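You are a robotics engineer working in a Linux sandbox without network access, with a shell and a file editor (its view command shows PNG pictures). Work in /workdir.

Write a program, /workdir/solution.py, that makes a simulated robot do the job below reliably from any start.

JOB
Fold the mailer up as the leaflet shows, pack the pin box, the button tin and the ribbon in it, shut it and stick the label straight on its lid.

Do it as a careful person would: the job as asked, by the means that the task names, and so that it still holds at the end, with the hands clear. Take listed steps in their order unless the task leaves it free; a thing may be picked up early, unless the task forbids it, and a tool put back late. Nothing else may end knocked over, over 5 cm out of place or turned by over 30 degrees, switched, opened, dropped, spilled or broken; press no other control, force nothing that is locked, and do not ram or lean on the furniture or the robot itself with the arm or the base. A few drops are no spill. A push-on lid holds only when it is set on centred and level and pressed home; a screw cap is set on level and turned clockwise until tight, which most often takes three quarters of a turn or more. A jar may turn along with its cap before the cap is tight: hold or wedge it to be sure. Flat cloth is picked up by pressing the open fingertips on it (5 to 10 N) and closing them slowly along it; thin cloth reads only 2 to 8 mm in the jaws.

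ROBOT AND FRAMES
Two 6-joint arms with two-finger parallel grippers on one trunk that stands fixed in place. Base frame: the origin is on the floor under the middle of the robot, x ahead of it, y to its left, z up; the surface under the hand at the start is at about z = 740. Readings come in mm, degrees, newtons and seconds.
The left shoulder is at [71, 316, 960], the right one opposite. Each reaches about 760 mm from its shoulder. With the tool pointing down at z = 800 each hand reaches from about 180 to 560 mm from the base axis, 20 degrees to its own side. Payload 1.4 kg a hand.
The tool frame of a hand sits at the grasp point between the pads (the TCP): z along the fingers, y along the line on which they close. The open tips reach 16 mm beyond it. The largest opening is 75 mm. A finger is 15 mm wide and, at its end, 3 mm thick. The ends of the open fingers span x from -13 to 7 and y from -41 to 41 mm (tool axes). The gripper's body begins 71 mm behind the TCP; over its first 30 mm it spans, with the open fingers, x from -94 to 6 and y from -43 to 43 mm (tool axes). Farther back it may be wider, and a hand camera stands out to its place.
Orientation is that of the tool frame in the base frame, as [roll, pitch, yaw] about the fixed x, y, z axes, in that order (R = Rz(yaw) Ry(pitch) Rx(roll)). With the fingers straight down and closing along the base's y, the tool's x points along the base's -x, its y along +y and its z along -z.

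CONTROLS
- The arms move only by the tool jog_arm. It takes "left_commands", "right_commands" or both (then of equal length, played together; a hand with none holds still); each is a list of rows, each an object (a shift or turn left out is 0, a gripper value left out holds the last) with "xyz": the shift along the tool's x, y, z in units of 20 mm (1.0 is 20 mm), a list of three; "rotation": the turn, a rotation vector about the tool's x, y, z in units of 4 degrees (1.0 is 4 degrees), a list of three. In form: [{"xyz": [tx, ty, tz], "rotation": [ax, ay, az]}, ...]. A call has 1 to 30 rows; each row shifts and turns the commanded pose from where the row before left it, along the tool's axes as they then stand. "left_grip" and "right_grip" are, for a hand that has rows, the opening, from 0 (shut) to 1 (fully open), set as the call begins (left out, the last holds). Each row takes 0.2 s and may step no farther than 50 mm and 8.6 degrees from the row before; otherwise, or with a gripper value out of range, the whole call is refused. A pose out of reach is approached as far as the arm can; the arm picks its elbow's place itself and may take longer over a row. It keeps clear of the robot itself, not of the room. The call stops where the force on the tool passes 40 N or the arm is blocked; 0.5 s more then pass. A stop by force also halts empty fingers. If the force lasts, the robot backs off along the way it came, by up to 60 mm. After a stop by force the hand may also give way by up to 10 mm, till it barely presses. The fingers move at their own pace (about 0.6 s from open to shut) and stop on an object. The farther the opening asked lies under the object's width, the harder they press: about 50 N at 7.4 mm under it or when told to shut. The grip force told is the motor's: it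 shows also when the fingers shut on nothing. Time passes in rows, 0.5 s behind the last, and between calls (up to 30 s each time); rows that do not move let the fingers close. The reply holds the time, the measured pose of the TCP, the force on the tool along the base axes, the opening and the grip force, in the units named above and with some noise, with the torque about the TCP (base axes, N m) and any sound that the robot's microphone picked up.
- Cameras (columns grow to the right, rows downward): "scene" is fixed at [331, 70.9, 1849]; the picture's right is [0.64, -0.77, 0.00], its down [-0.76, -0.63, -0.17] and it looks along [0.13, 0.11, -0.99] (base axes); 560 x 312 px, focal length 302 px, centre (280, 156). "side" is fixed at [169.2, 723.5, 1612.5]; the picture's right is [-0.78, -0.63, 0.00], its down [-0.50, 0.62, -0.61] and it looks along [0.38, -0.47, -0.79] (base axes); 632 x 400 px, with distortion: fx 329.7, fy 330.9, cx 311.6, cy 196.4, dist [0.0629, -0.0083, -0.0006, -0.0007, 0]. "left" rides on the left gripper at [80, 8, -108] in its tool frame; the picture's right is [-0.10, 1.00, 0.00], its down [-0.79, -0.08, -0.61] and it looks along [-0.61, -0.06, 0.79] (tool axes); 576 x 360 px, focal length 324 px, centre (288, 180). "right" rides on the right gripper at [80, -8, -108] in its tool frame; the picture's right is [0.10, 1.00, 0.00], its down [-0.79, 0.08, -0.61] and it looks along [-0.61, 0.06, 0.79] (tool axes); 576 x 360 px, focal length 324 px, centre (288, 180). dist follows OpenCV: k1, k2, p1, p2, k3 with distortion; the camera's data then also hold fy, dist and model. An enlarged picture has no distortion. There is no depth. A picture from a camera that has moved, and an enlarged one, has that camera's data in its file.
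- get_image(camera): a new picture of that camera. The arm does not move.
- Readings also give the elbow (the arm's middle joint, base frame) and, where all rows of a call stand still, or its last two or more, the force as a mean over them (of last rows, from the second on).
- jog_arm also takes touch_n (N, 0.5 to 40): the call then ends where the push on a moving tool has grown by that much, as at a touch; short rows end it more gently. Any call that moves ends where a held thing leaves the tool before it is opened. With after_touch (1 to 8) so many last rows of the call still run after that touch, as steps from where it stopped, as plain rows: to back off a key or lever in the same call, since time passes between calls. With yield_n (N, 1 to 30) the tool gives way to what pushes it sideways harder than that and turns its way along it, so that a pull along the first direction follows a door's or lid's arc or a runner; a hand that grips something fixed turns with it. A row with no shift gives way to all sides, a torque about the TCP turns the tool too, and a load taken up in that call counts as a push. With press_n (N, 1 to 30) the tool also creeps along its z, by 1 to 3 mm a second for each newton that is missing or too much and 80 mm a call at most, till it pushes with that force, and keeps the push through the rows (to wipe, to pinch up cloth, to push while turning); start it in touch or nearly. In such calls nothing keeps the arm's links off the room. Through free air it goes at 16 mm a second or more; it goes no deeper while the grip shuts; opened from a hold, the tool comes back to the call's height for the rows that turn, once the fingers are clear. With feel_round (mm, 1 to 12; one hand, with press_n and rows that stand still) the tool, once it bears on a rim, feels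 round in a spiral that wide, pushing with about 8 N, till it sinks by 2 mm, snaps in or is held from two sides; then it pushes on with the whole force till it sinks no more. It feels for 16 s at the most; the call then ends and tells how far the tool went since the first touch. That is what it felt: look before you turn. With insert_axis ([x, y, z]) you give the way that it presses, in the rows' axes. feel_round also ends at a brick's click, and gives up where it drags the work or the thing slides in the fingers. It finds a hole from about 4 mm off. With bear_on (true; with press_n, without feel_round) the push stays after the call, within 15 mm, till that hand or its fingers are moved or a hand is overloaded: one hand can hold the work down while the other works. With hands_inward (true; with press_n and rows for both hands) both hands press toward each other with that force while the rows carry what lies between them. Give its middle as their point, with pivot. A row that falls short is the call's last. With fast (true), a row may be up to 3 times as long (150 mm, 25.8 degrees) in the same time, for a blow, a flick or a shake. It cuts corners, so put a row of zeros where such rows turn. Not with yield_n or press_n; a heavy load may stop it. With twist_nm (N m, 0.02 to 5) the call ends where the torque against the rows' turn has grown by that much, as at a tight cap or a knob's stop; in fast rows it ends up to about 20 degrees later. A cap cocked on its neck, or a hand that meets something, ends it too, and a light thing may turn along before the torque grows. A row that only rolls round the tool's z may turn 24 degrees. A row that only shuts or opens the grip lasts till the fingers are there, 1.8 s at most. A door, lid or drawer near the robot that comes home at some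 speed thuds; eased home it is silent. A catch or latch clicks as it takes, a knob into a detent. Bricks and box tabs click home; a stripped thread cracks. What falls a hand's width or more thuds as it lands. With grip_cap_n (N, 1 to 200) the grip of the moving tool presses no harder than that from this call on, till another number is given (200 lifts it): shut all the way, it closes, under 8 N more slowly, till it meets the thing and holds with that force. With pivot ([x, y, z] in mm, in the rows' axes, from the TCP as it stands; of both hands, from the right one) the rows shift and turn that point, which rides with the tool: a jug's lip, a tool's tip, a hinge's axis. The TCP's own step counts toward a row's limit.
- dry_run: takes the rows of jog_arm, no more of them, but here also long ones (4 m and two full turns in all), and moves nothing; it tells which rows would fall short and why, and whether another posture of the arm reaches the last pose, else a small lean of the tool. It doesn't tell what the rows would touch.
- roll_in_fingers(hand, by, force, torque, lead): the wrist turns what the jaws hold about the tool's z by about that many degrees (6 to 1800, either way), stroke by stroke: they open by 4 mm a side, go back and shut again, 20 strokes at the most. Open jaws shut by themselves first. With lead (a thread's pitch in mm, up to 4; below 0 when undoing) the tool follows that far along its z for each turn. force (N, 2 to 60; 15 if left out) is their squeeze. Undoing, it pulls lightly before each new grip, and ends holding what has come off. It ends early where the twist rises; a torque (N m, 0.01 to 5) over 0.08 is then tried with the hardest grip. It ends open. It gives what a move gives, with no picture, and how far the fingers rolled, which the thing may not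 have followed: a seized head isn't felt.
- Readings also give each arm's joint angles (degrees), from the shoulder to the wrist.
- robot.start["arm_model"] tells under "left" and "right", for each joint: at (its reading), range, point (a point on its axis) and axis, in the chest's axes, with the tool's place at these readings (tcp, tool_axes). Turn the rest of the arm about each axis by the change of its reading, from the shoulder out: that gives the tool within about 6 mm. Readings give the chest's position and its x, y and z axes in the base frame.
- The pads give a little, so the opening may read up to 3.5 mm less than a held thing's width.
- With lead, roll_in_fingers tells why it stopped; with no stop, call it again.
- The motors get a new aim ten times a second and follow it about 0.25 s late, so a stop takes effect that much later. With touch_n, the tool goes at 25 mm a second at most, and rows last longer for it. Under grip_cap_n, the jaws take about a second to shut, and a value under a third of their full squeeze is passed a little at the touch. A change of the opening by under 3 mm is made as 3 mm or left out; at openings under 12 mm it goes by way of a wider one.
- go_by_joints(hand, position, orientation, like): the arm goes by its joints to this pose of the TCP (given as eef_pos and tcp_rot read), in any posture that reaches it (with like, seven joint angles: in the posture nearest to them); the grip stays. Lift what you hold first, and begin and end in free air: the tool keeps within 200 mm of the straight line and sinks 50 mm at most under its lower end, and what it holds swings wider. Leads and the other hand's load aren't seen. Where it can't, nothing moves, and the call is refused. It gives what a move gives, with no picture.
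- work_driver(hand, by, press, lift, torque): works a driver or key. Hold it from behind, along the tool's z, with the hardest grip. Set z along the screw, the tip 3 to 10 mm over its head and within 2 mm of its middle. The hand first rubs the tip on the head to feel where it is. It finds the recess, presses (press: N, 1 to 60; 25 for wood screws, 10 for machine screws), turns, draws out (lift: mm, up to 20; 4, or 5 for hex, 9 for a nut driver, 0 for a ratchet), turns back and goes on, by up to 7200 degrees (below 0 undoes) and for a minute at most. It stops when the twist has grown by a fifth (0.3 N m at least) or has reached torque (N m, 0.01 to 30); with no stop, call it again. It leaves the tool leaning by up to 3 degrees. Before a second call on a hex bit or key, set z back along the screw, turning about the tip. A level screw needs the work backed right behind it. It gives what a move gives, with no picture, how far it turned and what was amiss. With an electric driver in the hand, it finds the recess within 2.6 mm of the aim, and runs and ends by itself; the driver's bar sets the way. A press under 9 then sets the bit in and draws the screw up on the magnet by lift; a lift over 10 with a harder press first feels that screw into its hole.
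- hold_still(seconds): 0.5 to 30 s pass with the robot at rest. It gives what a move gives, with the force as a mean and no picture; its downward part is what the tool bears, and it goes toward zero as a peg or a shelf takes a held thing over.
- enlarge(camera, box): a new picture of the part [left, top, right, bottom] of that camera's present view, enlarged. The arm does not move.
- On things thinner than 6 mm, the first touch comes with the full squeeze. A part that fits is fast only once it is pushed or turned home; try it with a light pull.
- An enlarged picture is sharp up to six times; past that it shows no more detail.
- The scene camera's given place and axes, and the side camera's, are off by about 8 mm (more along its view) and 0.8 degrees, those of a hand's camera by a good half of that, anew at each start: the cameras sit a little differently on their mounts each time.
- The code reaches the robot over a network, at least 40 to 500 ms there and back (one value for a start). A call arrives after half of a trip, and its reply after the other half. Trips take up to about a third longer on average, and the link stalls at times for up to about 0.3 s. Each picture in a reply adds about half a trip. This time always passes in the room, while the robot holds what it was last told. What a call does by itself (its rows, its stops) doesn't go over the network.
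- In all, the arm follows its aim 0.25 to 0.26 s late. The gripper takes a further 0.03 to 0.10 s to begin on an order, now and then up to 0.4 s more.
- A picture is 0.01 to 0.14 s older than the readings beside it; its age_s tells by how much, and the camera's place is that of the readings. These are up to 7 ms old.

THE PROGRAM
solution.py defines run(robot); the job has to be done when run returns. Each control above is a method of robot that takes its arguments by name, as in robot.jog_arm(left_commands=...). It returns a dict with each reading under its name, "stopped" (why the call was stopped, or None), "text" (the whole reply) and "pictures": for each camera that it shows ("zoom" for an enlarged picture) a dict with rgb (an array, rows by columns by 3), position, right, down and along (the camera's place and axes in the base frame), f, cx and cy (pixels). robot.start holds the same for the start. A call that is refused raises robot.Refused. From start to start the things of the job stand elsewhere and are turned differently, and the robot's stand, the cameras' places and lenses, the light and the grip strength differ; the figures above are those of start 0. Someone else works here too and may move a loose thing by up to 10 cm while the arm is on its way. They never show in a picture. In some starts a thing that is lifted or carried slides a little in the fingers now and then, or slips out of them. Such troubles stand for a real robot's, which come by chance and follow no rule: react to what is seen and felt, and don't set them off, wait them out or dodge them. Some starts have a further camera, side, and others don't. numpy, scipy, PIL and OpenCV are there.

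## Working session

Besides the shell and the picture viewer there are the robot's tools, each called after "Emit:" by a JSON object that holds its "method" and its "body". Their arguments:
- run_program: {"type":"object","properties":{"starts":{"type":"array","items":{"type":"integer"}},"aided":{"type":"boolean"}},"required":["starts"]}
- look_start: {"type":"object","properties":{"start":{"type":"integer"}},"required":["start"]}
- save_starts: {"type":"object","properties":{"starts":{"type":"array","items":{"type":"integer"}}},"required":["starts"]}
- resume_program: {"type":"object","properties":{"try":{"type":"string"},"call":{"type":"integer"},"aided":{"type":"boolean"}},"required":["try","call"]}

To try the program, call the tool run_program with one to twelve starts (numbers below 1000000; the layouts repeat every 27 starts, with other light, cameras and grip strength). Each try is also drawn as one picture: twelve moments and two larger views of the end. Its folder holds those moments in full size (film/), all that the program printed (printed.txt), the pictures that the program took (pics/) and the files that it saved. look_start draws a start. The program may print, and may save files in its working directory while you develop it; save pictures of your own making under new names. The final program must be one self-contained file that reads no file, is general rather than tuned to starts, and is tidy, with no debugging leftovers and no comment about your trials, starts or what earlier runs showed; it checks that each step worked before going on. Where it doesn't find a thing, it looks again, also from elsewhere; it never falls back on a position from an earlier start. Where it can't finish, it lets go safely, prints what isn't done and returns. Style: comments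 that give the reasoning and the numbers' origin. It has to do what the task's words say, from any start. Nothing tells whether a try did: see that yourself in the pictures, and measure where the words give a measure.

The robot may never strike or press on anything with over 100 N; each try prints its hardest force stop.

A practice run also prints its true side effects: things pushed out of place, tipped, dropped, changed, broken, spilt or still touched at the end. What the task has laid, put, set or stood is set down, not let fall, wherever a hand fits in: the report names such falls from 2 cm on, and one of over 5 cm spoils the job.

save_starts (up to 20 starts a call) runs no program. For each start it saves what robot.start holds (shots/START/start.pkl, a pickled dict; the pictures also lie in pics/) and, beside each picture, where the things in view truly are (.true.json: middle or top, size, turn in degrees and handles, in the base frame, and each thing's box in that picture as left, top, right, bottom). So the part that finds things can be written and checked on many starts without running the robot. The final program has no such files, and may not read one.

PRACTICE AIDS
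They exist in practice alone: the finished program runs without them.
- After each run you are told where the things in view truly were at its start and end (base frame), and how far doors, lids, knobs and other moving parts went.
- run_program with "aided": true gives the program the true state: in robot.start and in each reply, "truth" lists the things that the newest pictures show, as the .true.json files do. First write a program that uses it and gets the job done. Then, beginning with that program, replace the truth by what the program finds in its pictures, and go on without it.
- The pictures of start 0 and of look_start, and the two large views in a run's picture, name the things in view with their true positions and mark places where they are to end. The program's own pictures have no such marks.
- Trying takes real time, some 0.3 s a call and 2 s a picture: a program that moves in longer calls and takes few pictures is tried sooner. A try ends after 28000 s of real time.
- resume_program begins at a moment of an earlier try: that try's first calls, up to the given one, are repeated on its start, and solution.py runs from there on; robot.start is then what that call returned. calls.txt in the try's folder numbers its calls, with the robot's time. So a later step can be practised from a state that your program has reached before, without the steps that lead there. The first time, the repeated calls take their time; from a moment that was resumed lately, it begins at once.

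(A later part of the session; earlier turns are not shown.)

```bash
cd /workdir && cat src/cal.py src/move.py src/main.py src/box.py
```

```text
# ---------------------------------------------------------------------------------------------- getting ready

def view_postures(bench, arm, count=9):
    """Postures in which the hand's camera shows much of the blank's outline, with the joints as unlike as can be."""
    rng, found, M, space = np.random.default_rng(0), [], bench.mailer.M, bench.space(bench.mailer)
    for _ in range(5000):
        T = pose(apply(M, rng.uniform([-130, -110, 105], [130, 110, 180])), lean(*rng.uniform(0, [360, 48, 360])))
        eye, sight = apply(T, LENS), T[:3, :3] @ vec(-0.45, 0, 0.89)
        hit = apply(inv(M), eye + sight * (TABLE - eye[2]) / sight[2])
        if sight[2] < -0.6 and np.hypot(hit[0], hit[1] - 40) < 100 and eye[2] > TABLE + 215 and len(found) < 80:
            q, left = arm.solve(T)
            # With the elbow bent by less than this, the views are up to a centimetre off what the others tell.
            if left < 0.5 and q[2] > 48 and arm.room(q) > 6 and min(space.margins(Shape(arm, q, 75)).values()) > 12:
                found.append(q)
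    if len(found) < count:
        raise Trouble(f'the {arm.name} hand cannot get a view of the blank')
    qs, chosen = np.array(found) / vec(15, 15, 25, 20, 20, 60), [0]
    while len(chosen) < count:
        chosen.append(np.argmax(np.linalg.norm(qs[:, None] - qs[chosen], axis=2).min(1)))
    return sorted((found[i] for i in chosen), key=lambda q: q[5])


def find_blank(bench, blank):
    """The flat blank, the table and the leaflet, as the scene camera has them."""
    for camera in bench.viewpoints():
        if camera == 'scene':
            pic = bench.body.look(camera)
            M, share = blank.find(pic)
            if share > 0.65:
                bench.table, foot = table_and_leaflet(pic, M)
                bench.widen(*[y for y in range(-900, 900, 10) if bench.on_top(450, y)])
                if foot is not None:
                    bench.things['leaflet'] = Thing(foot @ pose(10 * Y, turn(X, -25)), (520, 10, 330), 16)
                return M
    raise Trouble('the flat mailer is nowhere to be seen')


def calibrate(bench):
    """The readings are degrees off, the scene camera by centimetres. The flat blank is a known target for both."""
    body, blank = bench.body, Blank()
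    bench.mailer = Mailer(find_blank(bench, blank))
    for _ in range(3):
        bench.rest(*body.arms)
        bench.mailer, views = Mailer(find_blank(bench, blank)), {arm: [] for arm in body.arms}
        for arm in body.arms:
            for q in view_postures(bench, arm):
                bench.travel(arm, q, 75)
                body.wait()
                views[arm].append(body.look(arm.name))
            bench.rest(arm)
        unmoved = np.dot(gap(bench.mailer.M, find_blank(bench, blank)), (1, 3)) < 8
        M, errors, misfit = adjust(blank, views, bench.mailer.M)
        print('calibrated', unmoved, M[:2, 3].round(1), round(heading(M[:, 0]), 1), round(misfit, 2)) #dev
        if unmoved and misfit < 2.5:
            break
    else:
        raise Trouble('the views of the flat mailer do not agree')
    for arm, e in zip(views, errors):
        arm.offset, arm.mount, arm.base = arm.corrected(e)
    pic = body.close_up('scene', bench.mailer.points(PANELS))
    bench.mailer, pic.doubts = Mailer(M), vec(8, 8, 16, 1, 1, 1)
    _, _, (body.overhead,) = RIM.fit(bench.mailer, np.full(len(PANELS) + 3, 1e-3), [pic])
    calibrated(bench, pic, _) #dev
    find_blank(bench, blank)


def find_label(bench, likely=None):
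    """The label's pose, with y toward the end that is still on the feeder: the free one faces the worker."""
    T = bench.find('label', likely)
    T = T @ pose(0 * Z, turn(Z, 180 * (T[0, 1] < 0)))
    bench.things.update(label=Thing(T, SIZES['label']), feeder=Thing(T @ pose(vec(0, 47, -SIZES['feeder'][2])), SIZES['feeder']))
    bench.widen(*bench.things['feeder'].T[1, 3] + (-150, 150))
    return T


def find_items(bench, **likely):
    """Each item, on the table or in the mailer. One that was seen in the mailer before may lie under another by now."""
    for name in sorted(ITEMS, key=lambda name: (name in bench.packed, name in likely)):
        try:
            bench.note_item(name, bench.find(name, likely.get(name, bench.where(name))))
        except Trouble:
            if name in likely or name not in bench.packed:
                raise


def find_board(bench):
    """It lies under the row of items."""
    a, b = max(itertools.combinations([bench.things[name].T[:3, 3] for name in ITEMS], 2), key=lambda pair: np.linalg.norm(pair[0] - pair[1]))
    outline = Outline('board', bench.body.look('scene'), on_table(*(a + b)[:2] / 2, heading(b - a) + 90))
    x, score = outline.refine(np.zeros(3), 50, 30)
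    inspected(bench, 'board', 'scene', outline, x, score) #dev
    bench.things['board'] = Thing(outline.placed(x * (score > outline.surely - EXPECTED)), SIZES['board'], 4)


def look_around(bench):
    """Someone may have moved what is still on the table, or the mailer may have pushed it."""
    with contextlib.suppress(Trouble):
        for name in ITEMS.keys() & bench.things:
            bench.note_item(name, bench.find(name, bench.where(name)))
        bench.uncover(bench.where('board')[:3, 3])
        T = bench.inspect('board', 'scene', bench.where('board'), 40, 25)
        if T is not None:
            bench.things['board'] = Thing(T, SIZES['board'], 4)


def get_ready(bench):
    calibrate(bench)
    find_label(bench)
    find_items(bench)
    find_board(bench)
    for name in ITEMS:
        bench.note_item(name, bench.standing(name, bench.where(name)))
    feet = [thing.points[thing.points[:, 2] < TABLE + 15, :2] for thing in bench.things.values()]
    bench.ground, bench.table = TABLE, cv2.convexHull(np.float32(np.vstack([bench.table[:, 0]] + feet)))


# ---------------------------------------------------------------------------------------------- holding and moving the mailer

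LID_TOP = 62.0          # height of the shut lid
EFFORT = 5              # by how much a plan's score has to gain for a move of the mailer to be worth it


def by_front_wall(bench, arm, D=None, force=9):
    """The jaws take the front wall from above, stand it upright and press the mailer down by it, or take it along by D."""
    wall = PANELS['front wall']

    def make(u, tilt, rest=bench.angle('front wall')):
        def at(deg, width, force=0):
            point = apply(about(wall.hinge, wall.axis, deg), (u, -88, CARD / 2))
            return Key(point, turn(wall.axis, deg - 90) @ lean(0, tilt, 0), width, push=-force * Z, angles={'front wall': deg})
        keys = [at(rest, 36).back(55), at(rest, 36), at(rest, CARD), at(90, CARD, force)]
        return keys if D is None else keys + along(keys[3], D) + [key.moved(0, carried=D) for key in keys[1::-1]]

    return variants([arm], make, ['front wall'], u=around(55, 10, 3, 1), tilt=around(42, 8, 4, 0, 2 if D is None else 0.5))


def along(key, D):
    return [key.moved(0, carried=between(np.eye(4), D, t)) for t in np.linspace(0, 1, 4)]


def by_pressing(bench, D, arms, places, height=CARD, force=10):
    """Two fingertips press on level card and take it along by D: they grip it twice as well as the table does."""
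    def make(u, toward, tilt):
        R = lean(toward, tilt, toward)
        down = Key((u, -8, height + 6 * abs(R[2, 0])), R, 56, angles={'floor': 0})
        keys = [down.back(45).moved((10 + bench.angle('floor')) * Z, angles={}), down.moved(8 * Z), down, down.moved(0, push=-force * Z)]
        shift = apply(D, down.point) - down.point
        dragging = down.moved(0, push=force * (0.45 * shift / max(np.linalg.norm(shift), 10) - Z))
        return keys + along(dragging, D) + [key.moved(0, carried=D) for key in keys[::-3]]

    headings = {base + off: abs(off) / 10 for base in (0, 180) for off in (0, -20, 20, -40, 40)}
    return variants(arms, make, ['lid'] * (height > CARD), side=1, u=places, toward=headings, tilt=around(0, 15, 1, 2))


def plan_move(bench, D):
    arms = bench.body.arms
    if bench.angle('lid') > 80:
        return bench.plan(by_pressing(bench, D, arms, {0: 0}, LID_TOP))
    if bench.angle('front wall') > 50:
        return bench.plan([stroke for arm in arms for stroke in by_front_wall(bench, arm, D, 1)])

    def own_end(arm):
        return by_pressing(bench, D, [arm], {124 * arm.side: 0}, force=7)

    # One hand alone hardly turns the blank about itself, so it takes the end that has farther to go.
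    ways = {u: np.linalg.norm(apply(D, u * X) - u * X) for u in (124, -124)}
    alone = {u: 20 - 10 * far / max(ways.values()) for u, far in ways.items()}
    return best_of([bench.plan_pair(own_end(arms[0]), own_end), bench.plan(by_pressing(bench, D, arms, alone))])


def move_toward(bench, goal):
    """One leg of the way; pressing fingertips slip by a fifth of it, and must stay on their panel."""
    M, walled = bench.mailer.M, bench.angle('front wall') > 50 and bench.angle('lid') <= 80
    most = 1 / max(1, *np.divide(gap(M, goal), (220, 45) if walled else (110, 35)))
    for share in (most, 0.6 * most, 0.3 * most):
        D = inv(M) @ between(M, goal, share)
        _, *strokes = plan_move(bench, D)
        if strokes:
            break
    else:
        raise Trouble('no hand has room to move the mailer')
    note(f'move {goal[:2, 3].round()} {heading(goal[:, 0]):.0f} x{share:.1f}', *strokes) #dev
    # Briskly: the back wall sinks by most of a degree for each second of sliding.
    if walled:
        with bench.gripped(strokes[0]):
            bench.go(strokes[0], *strokes[0].keys[5:8], squeeze=CARD, mm=40, deg=8)
    else:
        with bench.pressed(*strokes):
            count = int(np.dot(gap(np.eye(4), D), (1, 2.2)) / 50) + 1       # the same for both hands, to keep them in step
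            bench.body.play({stroke.arm: bench.rows(stroke, stroke.keys[4:9], 40, 8, count) for stroke in strokes})
            bench.mailer = bench.mailer.carried(D)
        bench.mailer = Mailer(between(M, goal, 0.85 * share), bench.mailer.angles)


def likely_places(bench, strokes):
    """Poses that the mailer can be slid to, first those that promise room for strokes like these (planned at HANDIEST)."""
    M, room = bench.mailer.M, bench.clearance()
    card = apply(inv(M), bench.mailer.points(PANELS))
    feet = cv2.convexHull(np.float32(card[(card[:, 2] < 25) & (card[:, 1] > -90), :2]))[:, 0]
    parts = [np.c_[shape.points()] for stroke in strokes for shape in stroke.shapes]
    hands = np.unique(12 * np.round(np.vstack(parts + [np.r_[HANDIEST[:3, 3], 0]]) / 12), axis=0)
    hands = hands[hands[:, 2] - hands[:, 3] < TABLE + 110]

    def awkward(T):
        off = np.r_[T[:2, 3] - HANDIEST[:2, 3], heading(T[:, 0]) + 90] / (45, 170, 22)
        spare = room(apply(T @ inv(HANDIEST), hands[:, :3]), hands[:, 3]) - 15
        return off @ off + np.dot(gap(M, T), (1 / 100, 1 / 35)) + min(0.3 * crowding(spare), 9) + 0.3 * max(0, 22 - room(apply(T, card)))

    grid = [on_table(*x) for x in itertools.product(range(305, 486, 30), range(-280, 321, 30), range(-135, -44, 15))]
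    for T in sorted((T for T in grid if room(apply(T, card)) > 12), key=awkward):
        tightest = min(18, room(apply(M, card)) - 2, room(apply(T, card)) - 2)
        if (all(room(apply(between(M, T, t), card)) > tightest for t in np.arange(0.1, 1, 0.1))
                and all(bench.on_top(*apply(T, (*foot, 0))[:2]) for foot in feet)):
            yield T


def make_room(bench, plan):
    """The strokes of plan(bench). The mailer is moved first if they would have much more room elsewhere."""
    here = plan(bench)
    free = plan(bench.supposing(HANDIEST, things={})) if here[0] > EFFORT else here
    if here[0] >= free[0] + EFFORT:
        look_around(bench)
        here = plan(bench)
    for _ in range(2):
        if here[0] < free[0] + EFFORT:
            break
        least, goal = here[0] - EFFORT, None
        for n, T in enumerate(likely_places(bench, free[1:])):
            least, goal = best_of([(least, goal), (plan(bench.supposing(T))[0], T)])
            if least < free[0] + 1 + 0.5 * n or n > (40 if least < np.inf else 150):
                break
        print(f'  here {here[0]:.1f} free {free[0]:.1f} best {least:.1f} after', locals().get('n')) #dev
        if goal is None:
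            break
        left = np.inf
        while left > 1:
            move_toward(bench, goal)
            bench.survey()
            before, left = left, np.divide(gap(bench.mailer.M, goal), (20, 6)).max()
            if left > before - 0.4:
                break
        here = plan(bench)
        if here[0] < least + EFFORT:
            break
    return strokes_of(here)


class Step:
    """One thing to achieve: plan finds its strokes, do makes them, and done judges by what was seen afterwards."""
    tries = 4
    needs = ()          # steps that have to hold first
    loose = ()          # creases that may have any angle afterwards
    others = ()         # how several creases lie if it fails

    def __init__(self, bench, what):
        self.bench, self.what, self.made = bench, what, 0

    def attempt(self):
        self.do(*make_room(self.bench, self.plan))

    def look(self):
        self.bench.survey(self.loose, self.others)

    def achieve(self):
        why, self.made = 'it did not stay', 0
        for _ in range(self.tries + 3):
            if self.done() or self.made >= self.tries:
                break
            for step in self.needs:
                step.achieve()
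            announce(self) #dev
            try:
                self.attempt()
                self.made += 1
            except Trouble as trouble:
                print('  TROUBLE', trouble, whence(trouble)) #dev
                why, self.made = trouble, self.made + (not isinstance(trouble, Moved))
                self.bench.back_off()
                self.look()
                look_around(self.bench)
            else:
                self.look()
        if not self.done():
            raise Trouble(f'could not {self.what} ({why})')


# ---------------------------------------------------------------------------------------------- the job

def leaflet(bench):
    """The steps, in the leaflet's order."""
    left, right = bench.body.arms
    # The back wall comes first, or the lid's weight tips the blank over; and once more, as it has to stand by itself.
    # The inner walls' edges are lifted before the front wall is in the way.
    walls = [FoldWall(bench, 'back wall', 76, 66), *[LiftEdge(bench, SIDE_PANELS[2], -28, side) for side in (1, -1)],
             FoldWall(bench, 'front wall', 64, 54), FoldWall(bench, 'back wall', 86, 79)]
    ears = [FoldEar(bench, arm, name) for arm in (right, left) for name in ('right front ear', 'right back ear')]
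    sides = [RaiseSide(bench, left), RaiseSide(bench, right), RollSide(bench, right), RollSide(bench, left)]
    packing = [Pack(bench, name) for name in SLOTS]
    lid = [FoldWing(bench, right), FoldWing(bench, left), FoldFlap(bench, 'fold the tuck flap'), Shut(bench, 'shut the lid')]
    lid[0].needs = packing      # the last item may have pushed the first
    label = [LayLabel(bench, 'lay the label on the lid'), PressLabel(bench, 'stick the label down straight')]
    return walls + ears + sides + packing + lid + label


def run(robot):
    robot = Counting(robot); to_log() #dev
    robot.start = pickle.load(open('/workdir/runs/' + RESUME, 'rb'))['start'] if RESUME else robot.start #dev
    bench = Bench(Body(robot))
    bench, first = begin_dev(bench, robot) #dev
    steps = leaflet(bench)
    steps = steps[max(0, first):STOP] #dev
    try:
        get_ready(bench)
        while steps:
            checkpoint(bench, steps) #dev
            steps[0].achieve()
            steps.pop(0)
        checkpoint(bench, steps) #dev
        print('Done: the mailer is folded, packed, shut and labelled.')
    except (Trouble, robot.Refused) as trouble:
        print(f'Stopped: {trouble}.\nNot done:', ', '.join(dict.fromkeys(step.what for step in steps)))
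        with contextlib.suppress(Trouble, robot.Refused):
            bench.back_off()
            bench.rest(*bench.body.arms)


# ---------------------------------------------------------------------------------------------- the mailer

def rectangle(u0, u1, v0, v1):
    return [(u0, v0), (u1, v0), (u1, v1), (u0, v1)]


class Panel:
    """A stiff piece of the blank. It hangs on its parent by a crease that lies `at` mm along `out`."""

    def __init__(self, parent, out, at, shape):
        self.parent, self.out, self.at = parent, out, at
        self.hinge, self.axis = at * out + CARD / 2 * Z, np.cross(out, Z)
        self.shape = np.c_[shape, np.full(len(shape), CARD / 2)]
        self.length = np.ptp(self.shape @ self.axis)
        rim = [np.linspace(a, b, int(np.linalg.norm(b - a) / 5) + 1, endpoint=False) for a, b in zip(self.shape, np.roll(self.shape, -1, 0))]
        lo, hi = self.shape.min(0), self.shape.max(0)
        grid = [(u, v, CARD / 2) for u in np.arange(lo[0] + 6, hi[0], 8) for v in np.arange(lo[1] + 6, hi[1], 8)
                if cv2.pointPolygonTest(np.float32(shape), (u, v), True) > 3]
        self.points = np.vstack(rim + [np.reshape(grid, (-1, 3))])


def cut_panels():
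    panels = {'floor': Panel(None, -Y, -49, rectangle(-93.3, 93.3, -49, 49)),
              'front wall': Panel('floor', -Y, 49, mirrored(FRONT[1:] + [(90.5, -49)])),
              'back wall': Panel('floor', Y, 49, rectangle(-90.5, 90.5, 49, 110.3)),
              'lid': Panel('back wall', Y, 110, rectangle(-82.6, 82.6, 110, 205)),
              'tuck flap': Panel('lid', Y, 205, mirrored(FLAP))}
    for name, s in (('right', 1), ('left', -1)):
        for part, parent, at, shape in (('front ear', 'front wall', 90, np.array(EAR) * [1, -1]), ('back ear', 'back wall', 90, EAR),
                                        ('lid wing', 'lid', 82.2, WING), ('outer wall', 'floor', 93.3, rectangle(93.3, 154.2, -50, 50)),
                                        ('wall top', name + ' outer wall', 154.2, rectangle(154.2, 161.2, -46.2, 46.2)),
                                        ('inner wall', name + ' wall top', 161.2, [(161.2, -46), (220.2, -43.2), (220.2, 43.2), (161.2, 46)])):
            panels[f'{name} {part}'] = Panel(parent, s * X, at, np.array(shape) * [s, 1])
    return panels


PANELS = cut_panels()
HANDIEST = on_table(425, 0, -90)        # nearer, a leaning hand meets the trunk; farther, the wrists run out of reach


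def on_side(name, side):
    return name if side > 0 else ' '.join({'right': 'left', 'left': 'right'}.get(word, word) for word in name.split())


class Mailer:
    """Where the mailer stands (M) and how far each crease is folded, in degrees.

    The floor's angle is that by which the lid's weight has tipped it up about its back edge."""

    def __init__(self, M, angles=None):
        self.M, self.angles = M, dict(dict.fromkeys(PANELS, 0.0), **(angles or {}))
        self.frames = {}
        for name, panel in PANELS.items():
            self.frames[name] = self.frames.get(panel.parent, M) @ about(panel.hinge, panel.axis, self.angles[name])

    def folded(self, angles, side=1):
        return Mailer(self.M, {**self.angles, **{on_side(name, side): deg for name, deg in angles.items()}}) if angles else self

    def carried(self, D):
        return self if np.array_equal(D, np.eye(4)) else Mailer(self.M @ D, self.angles)

    def points(self, names):
        return np.vstack([np.empty((0, 3))] + [apply(self.frames[n], PANELS[n].points) for n in names])
```

```bash
cd /workdir && cat src/fold.py
```

```text
# ---------------------------------------------------------------------------------------------- folding

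SIDE_PANELS = ['right outer wall', 'right wall top', 'right inner wall']
FARTHEST = 160          # a wall stays upright only if bent to its crease's end at 150 degrees; the hand leads by 10
SETTING = 6             # seconds till a fold has set as far as it will
SPRING = 0.025          # N mm with which a crease pushes back, per mm of its length and degree past where it rests


def finger_toward(R, direction):
    return int(np.sign(R[:, 1] @ direction))


class Crease:
    """A panel's crease in a stroke's frame, at the place `along` it (u or v of the flat blank).

    A finger that comes from the side reaches `depth` mm past the panel's side edge."""

    def __init__(self, mailer, name, side, along, depth=0):
        panel, flip = PANELS[on_side(name, side)], vec(side, 1, 1)
        F = inv(mailer.M) @ mailer.frames[panel.parent]
        self.name, self.rest, self.spring, self.depth = name, mailer.angles[on_side(name, side)], SPRING * panel.length, depth
        self.point = flip * apply(F, panel.hinge + flip * np.abs(panel.axis) * along)
        self.flat, self.up = flip * (F[:3, :3] @ panel.out), flip * F[:3, 2]

    def outward(self, deg):
        return cos(deg) * self.flat + sin(deg) * self.up

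    def standoff(self, deg, R):
        """From the middle of the card to between the tips of shut fingers that touch it."""
        x, y, z = self.outward(deg + 90) @ R
        return CARD / 2 + max(max(6 * x, np.interp(back, FINGER_BACK, FINGER_HEEL) * x) + np.interp(back, FINGER_BACK, FINGER_THICK) * abs(y) - back * z
                              for back in (0, self.depth))

    def key(self, deg, radius, R, lean_on=0.0):
        """Shut fingers hold the panel at this angle. A crease gives way by half of what it is bent beyond 10 degrees."""
        force = self.spring * max(0, deg - max(self.rest, (deg - 10) / 2)) / radius
        point = self.point + radius * self.outward(deg) - self.standoff(deg, R) * self.outward(deg + 90)
        return Key(point, R, 0, 0, force * (self.outward(deg + 90) - lean_on * self.outward(deg)), {self.name: max(deg, self.rest)})

    def polar(self, point, R):
        """Angle of the panel and radius that fingertips at point stand for."""
        a, b = (point - self.point) @ self.flat, (point - self.point) @ self.up
        deg, radius = wrap(heading((a, b)) - 90) + 90, np.hypot(a, b)
        return deg + np.degrees(self.standoff(deg + 8, R) / radius), radius

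    def urge(self, bench, stroke, key, deg):
        """From this key, push harder in small steps till the fingertips have the panel at deg, and let it set."""
        for _ in range(7):
            bench.follow_holder()
            short = deg - self.polar(bench.fingertip(stroke), key.R)[0]
            if not 2 < short < 50:
                break
            key = key.moved(0, push=key.push + np.clip(short / 12, 0.25, 0.8) * self.outward(deg + 80))
            bench.go(stroke, key, key)
        bench.body.wait(SETTING)
        peek(bench, f'{_} est {deg - short:.0f}', stroke) #dev


def stays(deg):
    """What stays of a fold that was held for some seconds."""
    return 0.63 * (deg - 10)


class LiftEdge(Step):
    """Lift the edge of a small flat panel off the table, where nothing can get under it.

    One fingertip presses on the card behind the crease and the other stands on the table at the edge. The jaws close,
    but not so far that the first could slide over the crease, and the hand tips about it. A third of that stays."""

    def __init__(self, bench, name, v, side):
        super().__init__(bench, 'lift the ' + on_side(name, side))
        self.name, self.v, self.side, self.loose = name, v, side, [on_side(name, side)]
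        self.edge = PANELS[name].shape[:, 0].max()
        self.length = self.edge - PANELS[name].at
        self.span = min(self.length + 10, 64)

    def done(self):
        return lifted(self.bench, self.name, self.side)

    def plan(self, bench):
        def make(deg, tilt):
            R = turn(Y, 3) @ lean(-90, tilt, -90)
            pivot, inner = vec(self.edge - self.span, self.v, CARD + 6 * sin(abs(tilt))), finger_toward(R, -X)
            down = Key(pivot - 7 * X, R, self.span + 11, inner)
            tipped = [Key(pivot - 2 * X, turn(Y, -a) @ R, self.span, inner, -20 * Z, {self.name: a}) for a in np.linspace(0, deg, 4)]
            return [down.moved(45 * Z), down.moved(5 * Z), down.moved(0, push=-3 * Z)] + tipped + [tipped[-1].back(25).moved(25 * Z, width=75)]

        ranges = dict(deg=around(60 if self.length < 50 else 50, 7, 3, 0, 2), tilt=around(0, 8, 1, 3, 1.5))
        return bench.plan(variants(bench.body.arms, make, [self.name], self.side, **ranges))

    def do(self, stroke):
        bench, (_, near, down, *tipped, away) = self.bench, stroke.keys
        bench.begin(stroke)
        bench.poise(stroke, near)
        bench.go(stroke, down, mm=2)
        bench.go(stroke, *[tipped[0].moved(0, push=down.push)] * 2, grip_cap_n=13)
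        bench.go(stroke, tipped[0])
        bench.go(stroke, tipped[0], *tipped, deg=12, mm=40, squeeze=self.span - self.length + 5, fast=True)
        peek(bench, 'tipped', stroke, down.finger) #dev
        bench.go(stroke, tipped[-1].moved(0, width=75, push=0 * Z), away, grip_cap_n=200)
        bench.expect({self.name: 20}, stroke.side)


def lifted(bench, name, side):
    """Is the panel's free edge high enough for a fingertip to get under it?"""
    name = on_side(name, side)
    edge = PANELS[name].shape[side * PANELS[name].shape[:, 0] > np.abs(PANELS[name].shape[:, 0]).max() - 1].mean(0)
    return apply(bench.mailer.frames[name], edge)[2] > TABLE + 10


def by_ear(name, deg, ear_deg, slant, camera):
    """The jaws hold a wall's ear, coming from slant degrees above the ear's own direction."""
    f, ear = PANELS[name].out[1], 'right ' + name.replace('wall', 'ear')
    angles = {'floor': 0, name: deg, ear: ear_deg}
    F = about(PANELS[name].hinge, PANELS[name].axis, deg) @ about(PANELS[ear].hinge, PANELS[ear].axis, ear_deg)
    return Key(apply(F, (110, f * 85, CARD / 2)), F[:3, :3] @ axes(-way(f * slant), camera * f * way(f * slant - 90)), CARD,
               push=-np.interp(deg, [100, 130, 155], [4, 7, 11]) * Z, angles=angles)


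def wall_stroke(bench, name, arm, slant, camera, spare):
    """How far one grip can take a wall. The ear's crease is a free joint on the way: bend it as the arm needs."""
    touch = [name, 'right ' + name.replace('wall', 'ear')]
    rest, ear_rest = (bench.angle(part, arm.side) for part in touch)
    rest -= bench.angle('floor')            # a tipped floor comes down as the back wall is lifted

    def opened(held, lying):
        """Turned as they will hold the ear, but centred on it as it lies, and the lower finger above the table."""
        key, card = (by_ear(name, *degs, slant, camera) for degs in (held, lying))
        key = card.moved(15 * (key.R - card.R)[:, 2], R=key.R, width=48, push=0 * Z)
        key.point[2] = max(key.point[2], 4 + 24 * abs(key.R[2, 1]))
        return [key.moved(42 * turn(PANELS[name].axis, lying[0]) @ vec(cos(lying[1]), 0, sin(lying[1]))), key]

    def fits(*keys, touch=touch):
        return bench.examine(Stroke(arm, arm.side, lambda: keys, {}, 0, touch), spare) >= spare

    grips = [((late / 7) ** 1.5 + abs(bent) / 15, rest + late, ear_rest + bent) for late in (0, 6, 12, 18) for bent in (0, 12, -12, 24, -24)]
    for cost, deg, ear_deg in sorted(grips):
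        # Only where the wall still lies flat may the lower finger wedge the ear up on its way in.
        if fits(by_ear(name, deg, ear_deg, slant, camera)) and fits(*opened((deg, ear_deg), (rest, ear_rest)), touch=touch if rest < 15 else ()):
            break
    else:
        return None

    def trace(path, end, wish):
        for deg in np.linspace(path[0][0], end, int(abs(end - path[0][0]) / 9) + 2)[1:]:
            # Past upright the ear's lower edge meets the flat side wall unless the ear is bent back.
            most = np.interp(deg, [85, 100, 126, 155], [65, 14, -2, -48])
            steps = sorted(path[-1][1] + vec(0, 7, -7, 14, -14, 20, -20), key=lambda ear_deg: abs(ear_deg - min(most - 4, wish(deg))))
            ear_deg = next((e for e in steps if -70 < e < most and fits(by_ear(name, deg, e, slant, camera))), None)
            if ear_deg is None:
                break
            path.append((deg, ear_deg))
        return path

    path = trace([(deg, ear_deg)], FARTHEST, lambda deg: np.interp(deg, [90, 155], [ear_rest, -52]))
    top, ear_top = path[-1]
    if stays(top) < min(rest + 6, 88):
        return None
    # The blank is so light that it swings about the jaws wherever they hold the ear at another angle than it has set to.
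    sprung = ear_rest + 0.63 * (ear_top - ear_rest - np.clip(ear_top - ear_rest, -20, 20))
    home = trace([path[-1]], stays(top), lambda deg: np.interp(deg, [stays(top), top], [sprung, ear_top]))
    if home[-1][0] > stays(top) + 10:
        return None
    out, swing = PANELS[name].out[1], home[-1][1] - sprung
    cost += np.interp(top, [40, 110, FARTHEST], [22, 12.5, 0]) + max(0, abs(swing) - 8) / 4
    cost += bumping(bench, vec(95 * arm.side, 49 * out, 0), arm.side * out * vec(7, 14, -swing / 2, -swing))
    keys = opened(path[0], (rest, ear_rest)) + [by_ear(name, *step, slant, camera) for step in path + home] + opened(home[-1], home[-1])[::-1]
    stroke = Stroke(arm, arm.side, lambda: keys, {}, cost, touch) #dev
    stroke.info = slant, camera, np.array(path + home)[[0, len(path), -1]].T.round(), round(swing); return stroke #dev
    return Stroke(arm, arm.side, lambda: keys, {}, cost, touch)


def bumping(bench, pivot, swings):
    """The cost of the blank's nearing the things beside it, as it swings by these angles about a point of its own."""
    room, card, pivot = bench.clearance(), bench.mailer.points(PANELS), apply(bench.mailer.M, pivot)
    return sum(np.interp(room(apply(about(pivot, Z, deg), card)), [6, 16], [3, 0]) for deg in swings)


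class FoldWall(Step):
    """The jaws take a wall by an ear and turn it about its crease, which needs no second hand, but several grips."""
    tries, folds = 10, 0

    def __init__(self, bench, name, wish, enough):
        super().__init__(bench, 'fold up the ' + name)
        self.name, self.ear, self.wish, self.enough = name, 'right ' + name.replace('wall', 'ear'), wish, enough
        self.lifts = {side: LiftEdge(bench, self.ear, 75 * PANELS[name].out[1], side) for side in (1, -1)}
        self.loose = [name, self.ear, on_side(self.ear, -1), 'back wall', 'lid']

    def done(self):
        return self.bench.angle(self.name) - self.bench.angle('floor') >= max(self.enough, self.wish - 2 * max(0, self.folds - 1))

    def plan(self, bench):
        """Where the better ear still lies flat, the stroke that lifts it."""
        plans = []
        for arm in bench.body.arms:
            ready = bench if lifted(bench, self.ear, arm.side) else bench.supposing(angles={on_side(self.ear, arm.side): 20})
            for spare in (3, -2):       # a place to move the blank to has to leave room for the errors of that move
                plan = ready.plan(filter(None, [wall_stroke(ready, self.name, arm, slant, camera, spare) for slant in range(0, 66, 8) for camera in (1, -1)]))
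                if plan is not NO_PLAN or ready is not self.bench:
                    break
            if ready is not bench:
                score, *lift = self.lifts[arm.side].plan(bench)
                plan = (3 + score + min(plan[0], 40), *lift) if lift else NO_PLAN
            plans.append(plan)
        return best_of(plans)

    def do(self, stroke):
        bench, keys = self.bench, stroke.keys
        if not lifted(bench, self.ear, stroke.side):
            return self.lifts[stroke.side].do(stroke)
        top = int(np.argmax([key.angles[self.name] for key in keys]))
        bench.begin(stroke)
        bench.poise(stroke, keys[1], mm=6)
        bench.pinch(stroke, keys[2].moved(0, push=-Z))
        bench.go(stroke, *keys[2:top + 1], squeeze=CARD)
        bench.body.wait(SETTING)
        peek(bench, 'held', stroke) #dev
        bench.go(stroke, *keys[top:-2], squeeze=CARD)
        bench.go(stroke, keys[-2], *keys[-2:])
        bench.expect({**keys[-1].angles, self.name: min(90, stays(keys[top].angles[self.name]))}, stroke.side)
        self.folds += 1


def lid_frame(lid, flap=0, wall=90):
    """The tuck flap's frame; with the flap straight, that is the lid's too."""
    return functools.reduce(np.dot, [about(PANELS[name].hinge, PANELS[name].axis, deg) for name, deg in (('back wall', wall), ('lid', lid), ('tuck flap', flap))])


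def by_flap(u, v, slant, lid, flap, wall=90):
    """The jaws hold the flap from its free edge, slanting to their own side, their tips at u, v of the flat blank."""
    F = lid_frame(lid, flap, wall)
    return Key(apply(F, (u, v, CARD / 2)), F[:3, :3] @ axes(-way(90 - slant), way(-slant)), CARD, angles={'back wall': wall, 'lid': lid, 'tuck flap': flap})


def by_lid(bench, arm, lid, force):
    """The jaws reach over the straight flap down to the lid, hold that at this angle and press the mailer down by it."""
    def make(u, slant):
        shut = by_flap(u, 195, slant, rest, 0, wall)
        opened = shut.moved(0, width=40)
        return [opened.back(85), opened, shut, by_flap(u, 195, slant, lid, 0).moved(0, push=-force * Z)]

    rest, wall = bench.angle('lid'), bench.angle('back wall')
    return variants([arm], make, ['lid', 'tuck flap'], u=around(55, 10, 2, 1), slant=around(25, 10, 2, 4, 0.3))


class FoldEar(Step):
    """Shut fingers sweep an ear in. The other hand holds the ear's wall, which the least outward force would unfold."""
    MOST = 146

    def __init__(self, bench, arm, name):
        super().__init__(bench, 'fold in the ' + on_side(name, arm.side))
        self.arm, self.name, self.wall = arm, name, PANELS[name].parent
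        self.loose, self.outcome = [on_side(name, arm.side), self.wall], {on_side(name, arm.side): stays(self.MOST)}
        self.along = 59 * PANELS[self.wall].out[1]      # low down, where a push has little hold on the wall

    def done(self):
        return self.bench.angle(self.name, self.arm.side) > 80 - 3 * self.made

    def plan(self, bench):
        front, held = self.wall == 'front wall', bench.supposing(angles={self.wall: 90})
        crease = Crease(held.mailer, self.name, self.arm.side, self.along)

        def make(toward, tilt):
            R = lean(toward, tilt, toward - 90)
            behind = crease.key(crease.rest, 36, R).moved(-14 * crease.outward(crease.rest + 90))
            sweep = [crease.key(deg, 37, R, lean_on=-np.interp(deg, [90, 125], [0, 0.4 * front])) for deg in np.linspace(crease.rest, self.MOST - 8, 7)]
            sweep = [key.moved(0, push=0.75 * key.push - 0.2 * np.linalg.norm(key.push) * Z) for key in sweep]
            home = [crease.key(deg, radius, R).moved(0, push=0 * Z, angles={self.name: max(deg, 85)}) for deg, radius in ((120, 37), (90, 38), (60, 43))]
            return [behind.moved(40 * X + 20 * Z), behind] + sweep + home + [home[-1].back(50)]

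        strokes = variants([self.arm], make, [self.name], toward=around(-17 if front else -41, 4, 3, 2, 0.3), tilt=around(50, 3, 4, 0, 0.5))
        return held.plan_pair(strokes, lambda arm: by_front_wall(bench, arm) if front else by_lid(bench, arm, bench.angle('lid'), 5))

    def do(self, stroke, holder):
        bench, keys = self.bench, stroke.keys
        with bench.gripped(holder):
            bench.approach(stroke)
            bench.poise(stroke, keys[1])
            bench.go(stroke, *keys[2:9], mm=10)
            Crease(bench.mailer, self.name, stroke.side, self.along).urge(bench, stroke, keys[8], self.MOST)
            bench.go(stroke, *keys[9:], mm=10)
            bench.expect(self.outcome)


class RaiseSide(Step):
    """Shut fingers get under the inner wall's edge, work on to the outer wall and push that upright.

    They stay low and advance between two lifts, unloaded: a fingertip that sticks to the inner wall only curls that up."""

    def __init__(self, bench, arm):
        super().__init__(bench, f'raise the {arm.name} side')
        self.arm, self.loose = arm, [on_side(name, arm.side) for name in SIDE_PANELS[::2]]
        self.needs, self.outcome = [LiftEdge(bench, SIDE_PANELS[2], -28, arm.side)], {self.loose[0]: 50}

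    def done(self):
        return self.bench.angle(SIDE_PANELS[0], self.arm.side) > 38

    def plan(self, bench):
        def make(toward, tilt, v):
            R, crease = lean(toward, tilt, toward - 90), Crease(bench.mailer, SIDE_PANELS[0], self.arm.side, v)
            keys = [Key((u, v, z), R, 0) for u, z in ((240, 55), (230, 5), (198, 5), (190, 18), (168, 4), (159, 16), (140, 8))]
            keys += [crease.key(deg, 42, R) for deg in (45, 65, 80, 90)]
            return keys + [Key((u, v, z), R, 0, angles={SIDE_PANELS[0]: 50}) for u, z in ((150, 45), (190, 90))]

        strokes = variants([self.arm], make, SIDE_PANELS, toward=around(0, 15, 2, 2), tilt=around(55, 6, 3, 0, 1.5), v=around(0, 12, 2, 0))
        return bench.supposing(angles={'front wall': 90}).plan_pair(strokes, functools.partial(by_front_wall, bench, force=13))

    def do(self, stroke, holder):
        bench, keys = self.bench, stroke.keys
        with bench.gripped(holder):
            bench.approach(stroke)
            bench.poise(stroke, keys[1])
            bench.go(stroke, *keys[2:-2], mm=6)
            bench.body.wait(4)
            peek(bench, f'{keys[-3].point}', stroke) #dev
            bench.go(stroke, *keys[-2:])
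            bench.expect(self.outcome)


def straddle(outer, top, inner, height, radius, force, pitch, v):
    """One fingertip on the outer wall at this height, the other on the inner wall at this radius."""
    angles = dict(zip(SIDE_PANELS, (outer, top, inner)))
    frames = Mailer(np.eye(4), angles).frames
    a, b = (apply(frames[name], vec(PANELS[name].at + r, 0, 0)) for name, r in ((SIDE_PANELS[0], height), (SIDE_PANELS[2], radius)))
    R = turn(Y, heading((a[0] - b[0], b[2] - a[2]))) @ lean(-90, pitch, -90)
    return Key((a + b) / 2 + v * Y, R, np.linalg.norm(a - b), angles=angles, push=-force * Z)


LATCHED = dict(zip(SIDE_PANELS + ['right front ear', 'right back ear', 'front wall', 'back wall'], (90, 80, 100, 90, 90, 90, 90)))


class RollSide(Step):
    """One fingertip backs the outer wall while the other takes the inner wall over and down.

    That leaves the tab above its slot, as the narrow wall top bends less than the inner wall. So the palm presses on
    the wall top, and the hand twists till the inner fingertip has the tab home; shut jaws would hold it back."""
    SPRUNG = dict(zip(SIDE_PANELS, (52, 36, 66)))       # what stays if the tab does not catch

    def __init__(self, bench, arm):
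        super().__init__(bench, f'roll the {arm.name} inner wall over')
        self.arm, self.needs, self.clicked = arm, [RaiseSide(bench, arm)], False

    def done(self):
        outer, top, inner = (self.bench.angle(name, self.arm.side) for name in SIDE_PANELS)
        return outer > 80 and top + inner > 160

    def look(self):
        """Without a click, the side may have stayed anywhere on its way."""
        states = [LATCHED, self.SPRUNG] + [dict(zip(SIDE_PANELS, degs)) for degs in ((52, 4, 76), (85, 20, 95), (50, 0, 22)) if not self.clicked]
        self.bench.survey([on_side(name, self.arm.side) for name in SIDE_PANELS if not self.clicked],
                          [{on_side(name, self.arm.side): deg for name, deg in angles.items()} for angles in states])

    @staticmethod
    def pressing(twist, force, lift=0, width=15):
        T = about(vec(89.5, 0, 65), Y, -twist) @ pose(vec(89.5, 25, 12 + lift), lean(-90, 44, -90))
        return Key(T[:3, 3], T[:3, :3], width, push=-force * Z, angles=LATCHED).moved(0, behind=PALM)

    def plan(self, bench):
        def make(pitch, v):
            keys = [straddle(*step, pitch, v) for step in (
                (80, 10, 40, 48, 40, 0), (83, 30, 60, 48, 40, 2), (85, 45, 75, 46, 40, 2), (86, 55, 90, 33, 40, 3), (88, 65, 100, 22, 42, 3))]
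            pressed = [self.pressing(0, 16), self.pressing(16, 16), self.pressing(0, 0, 10, 40), self.pressing(0, 0, 70, 40)]
            return [keys[0].moved(by * X, angles={}) for by in (110, 60)] + keys + pressed

        strokes = variants([self.arm], make, list(LATCHED)[:5], pitch=around(42, 6, 4, 0), v=around(15, 8, 3, 0))
        return bench.supposing(angles={'front wall': 90}).plan_pair(strokes, functools.partial(by_front_wall, bench))

    def latch(self, stroke):
        """True once the tab is heard to click."""
        bench, pressing = self.bench, self.pressing
        for force in (15, 18, 20):
            bench.go(stroke, *[pressing(0, 0, 8)] * 3)
            bench.go(stroke, pressing(-3, 4), *[pressing(-3, 10)] * 3, *[pressing(0, force)] * 5, mm=3)
            for twist in (6, 12, 16, 16, 8, 18):
                if 'click' not in bench.body.heard:
                    bench.go(stroke, *[pressing(twist, force)] * 4, deg=2)
            peek(bench, f'{force}', stroke) #dev
            bench.go(stroke, pressing(4, 0), pressing(0, 0, 4))
            if 'click' in bench.body.heard:
                return True
        return False

    def do(self, stroke, holder):
        bench, (*rolling, _, _, opened, away) = self.bench, stroke.keys
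        with bench.gripped(holder):
            bench.approach(stroke)
            bench.body.heard = ''
            for key in rolling[2:]:
                bench.go(stroke, key, mm=8)
            self.clicked = self.latch(stroke)
            bench.go(stroke, opened, opened, away)
            bench.expect(LATCHED if self.clicked else self.SPRUNG, stroke.side)
            if self.clicked:        # the front wall now stays upright
                holder.revise(rest=90)
```

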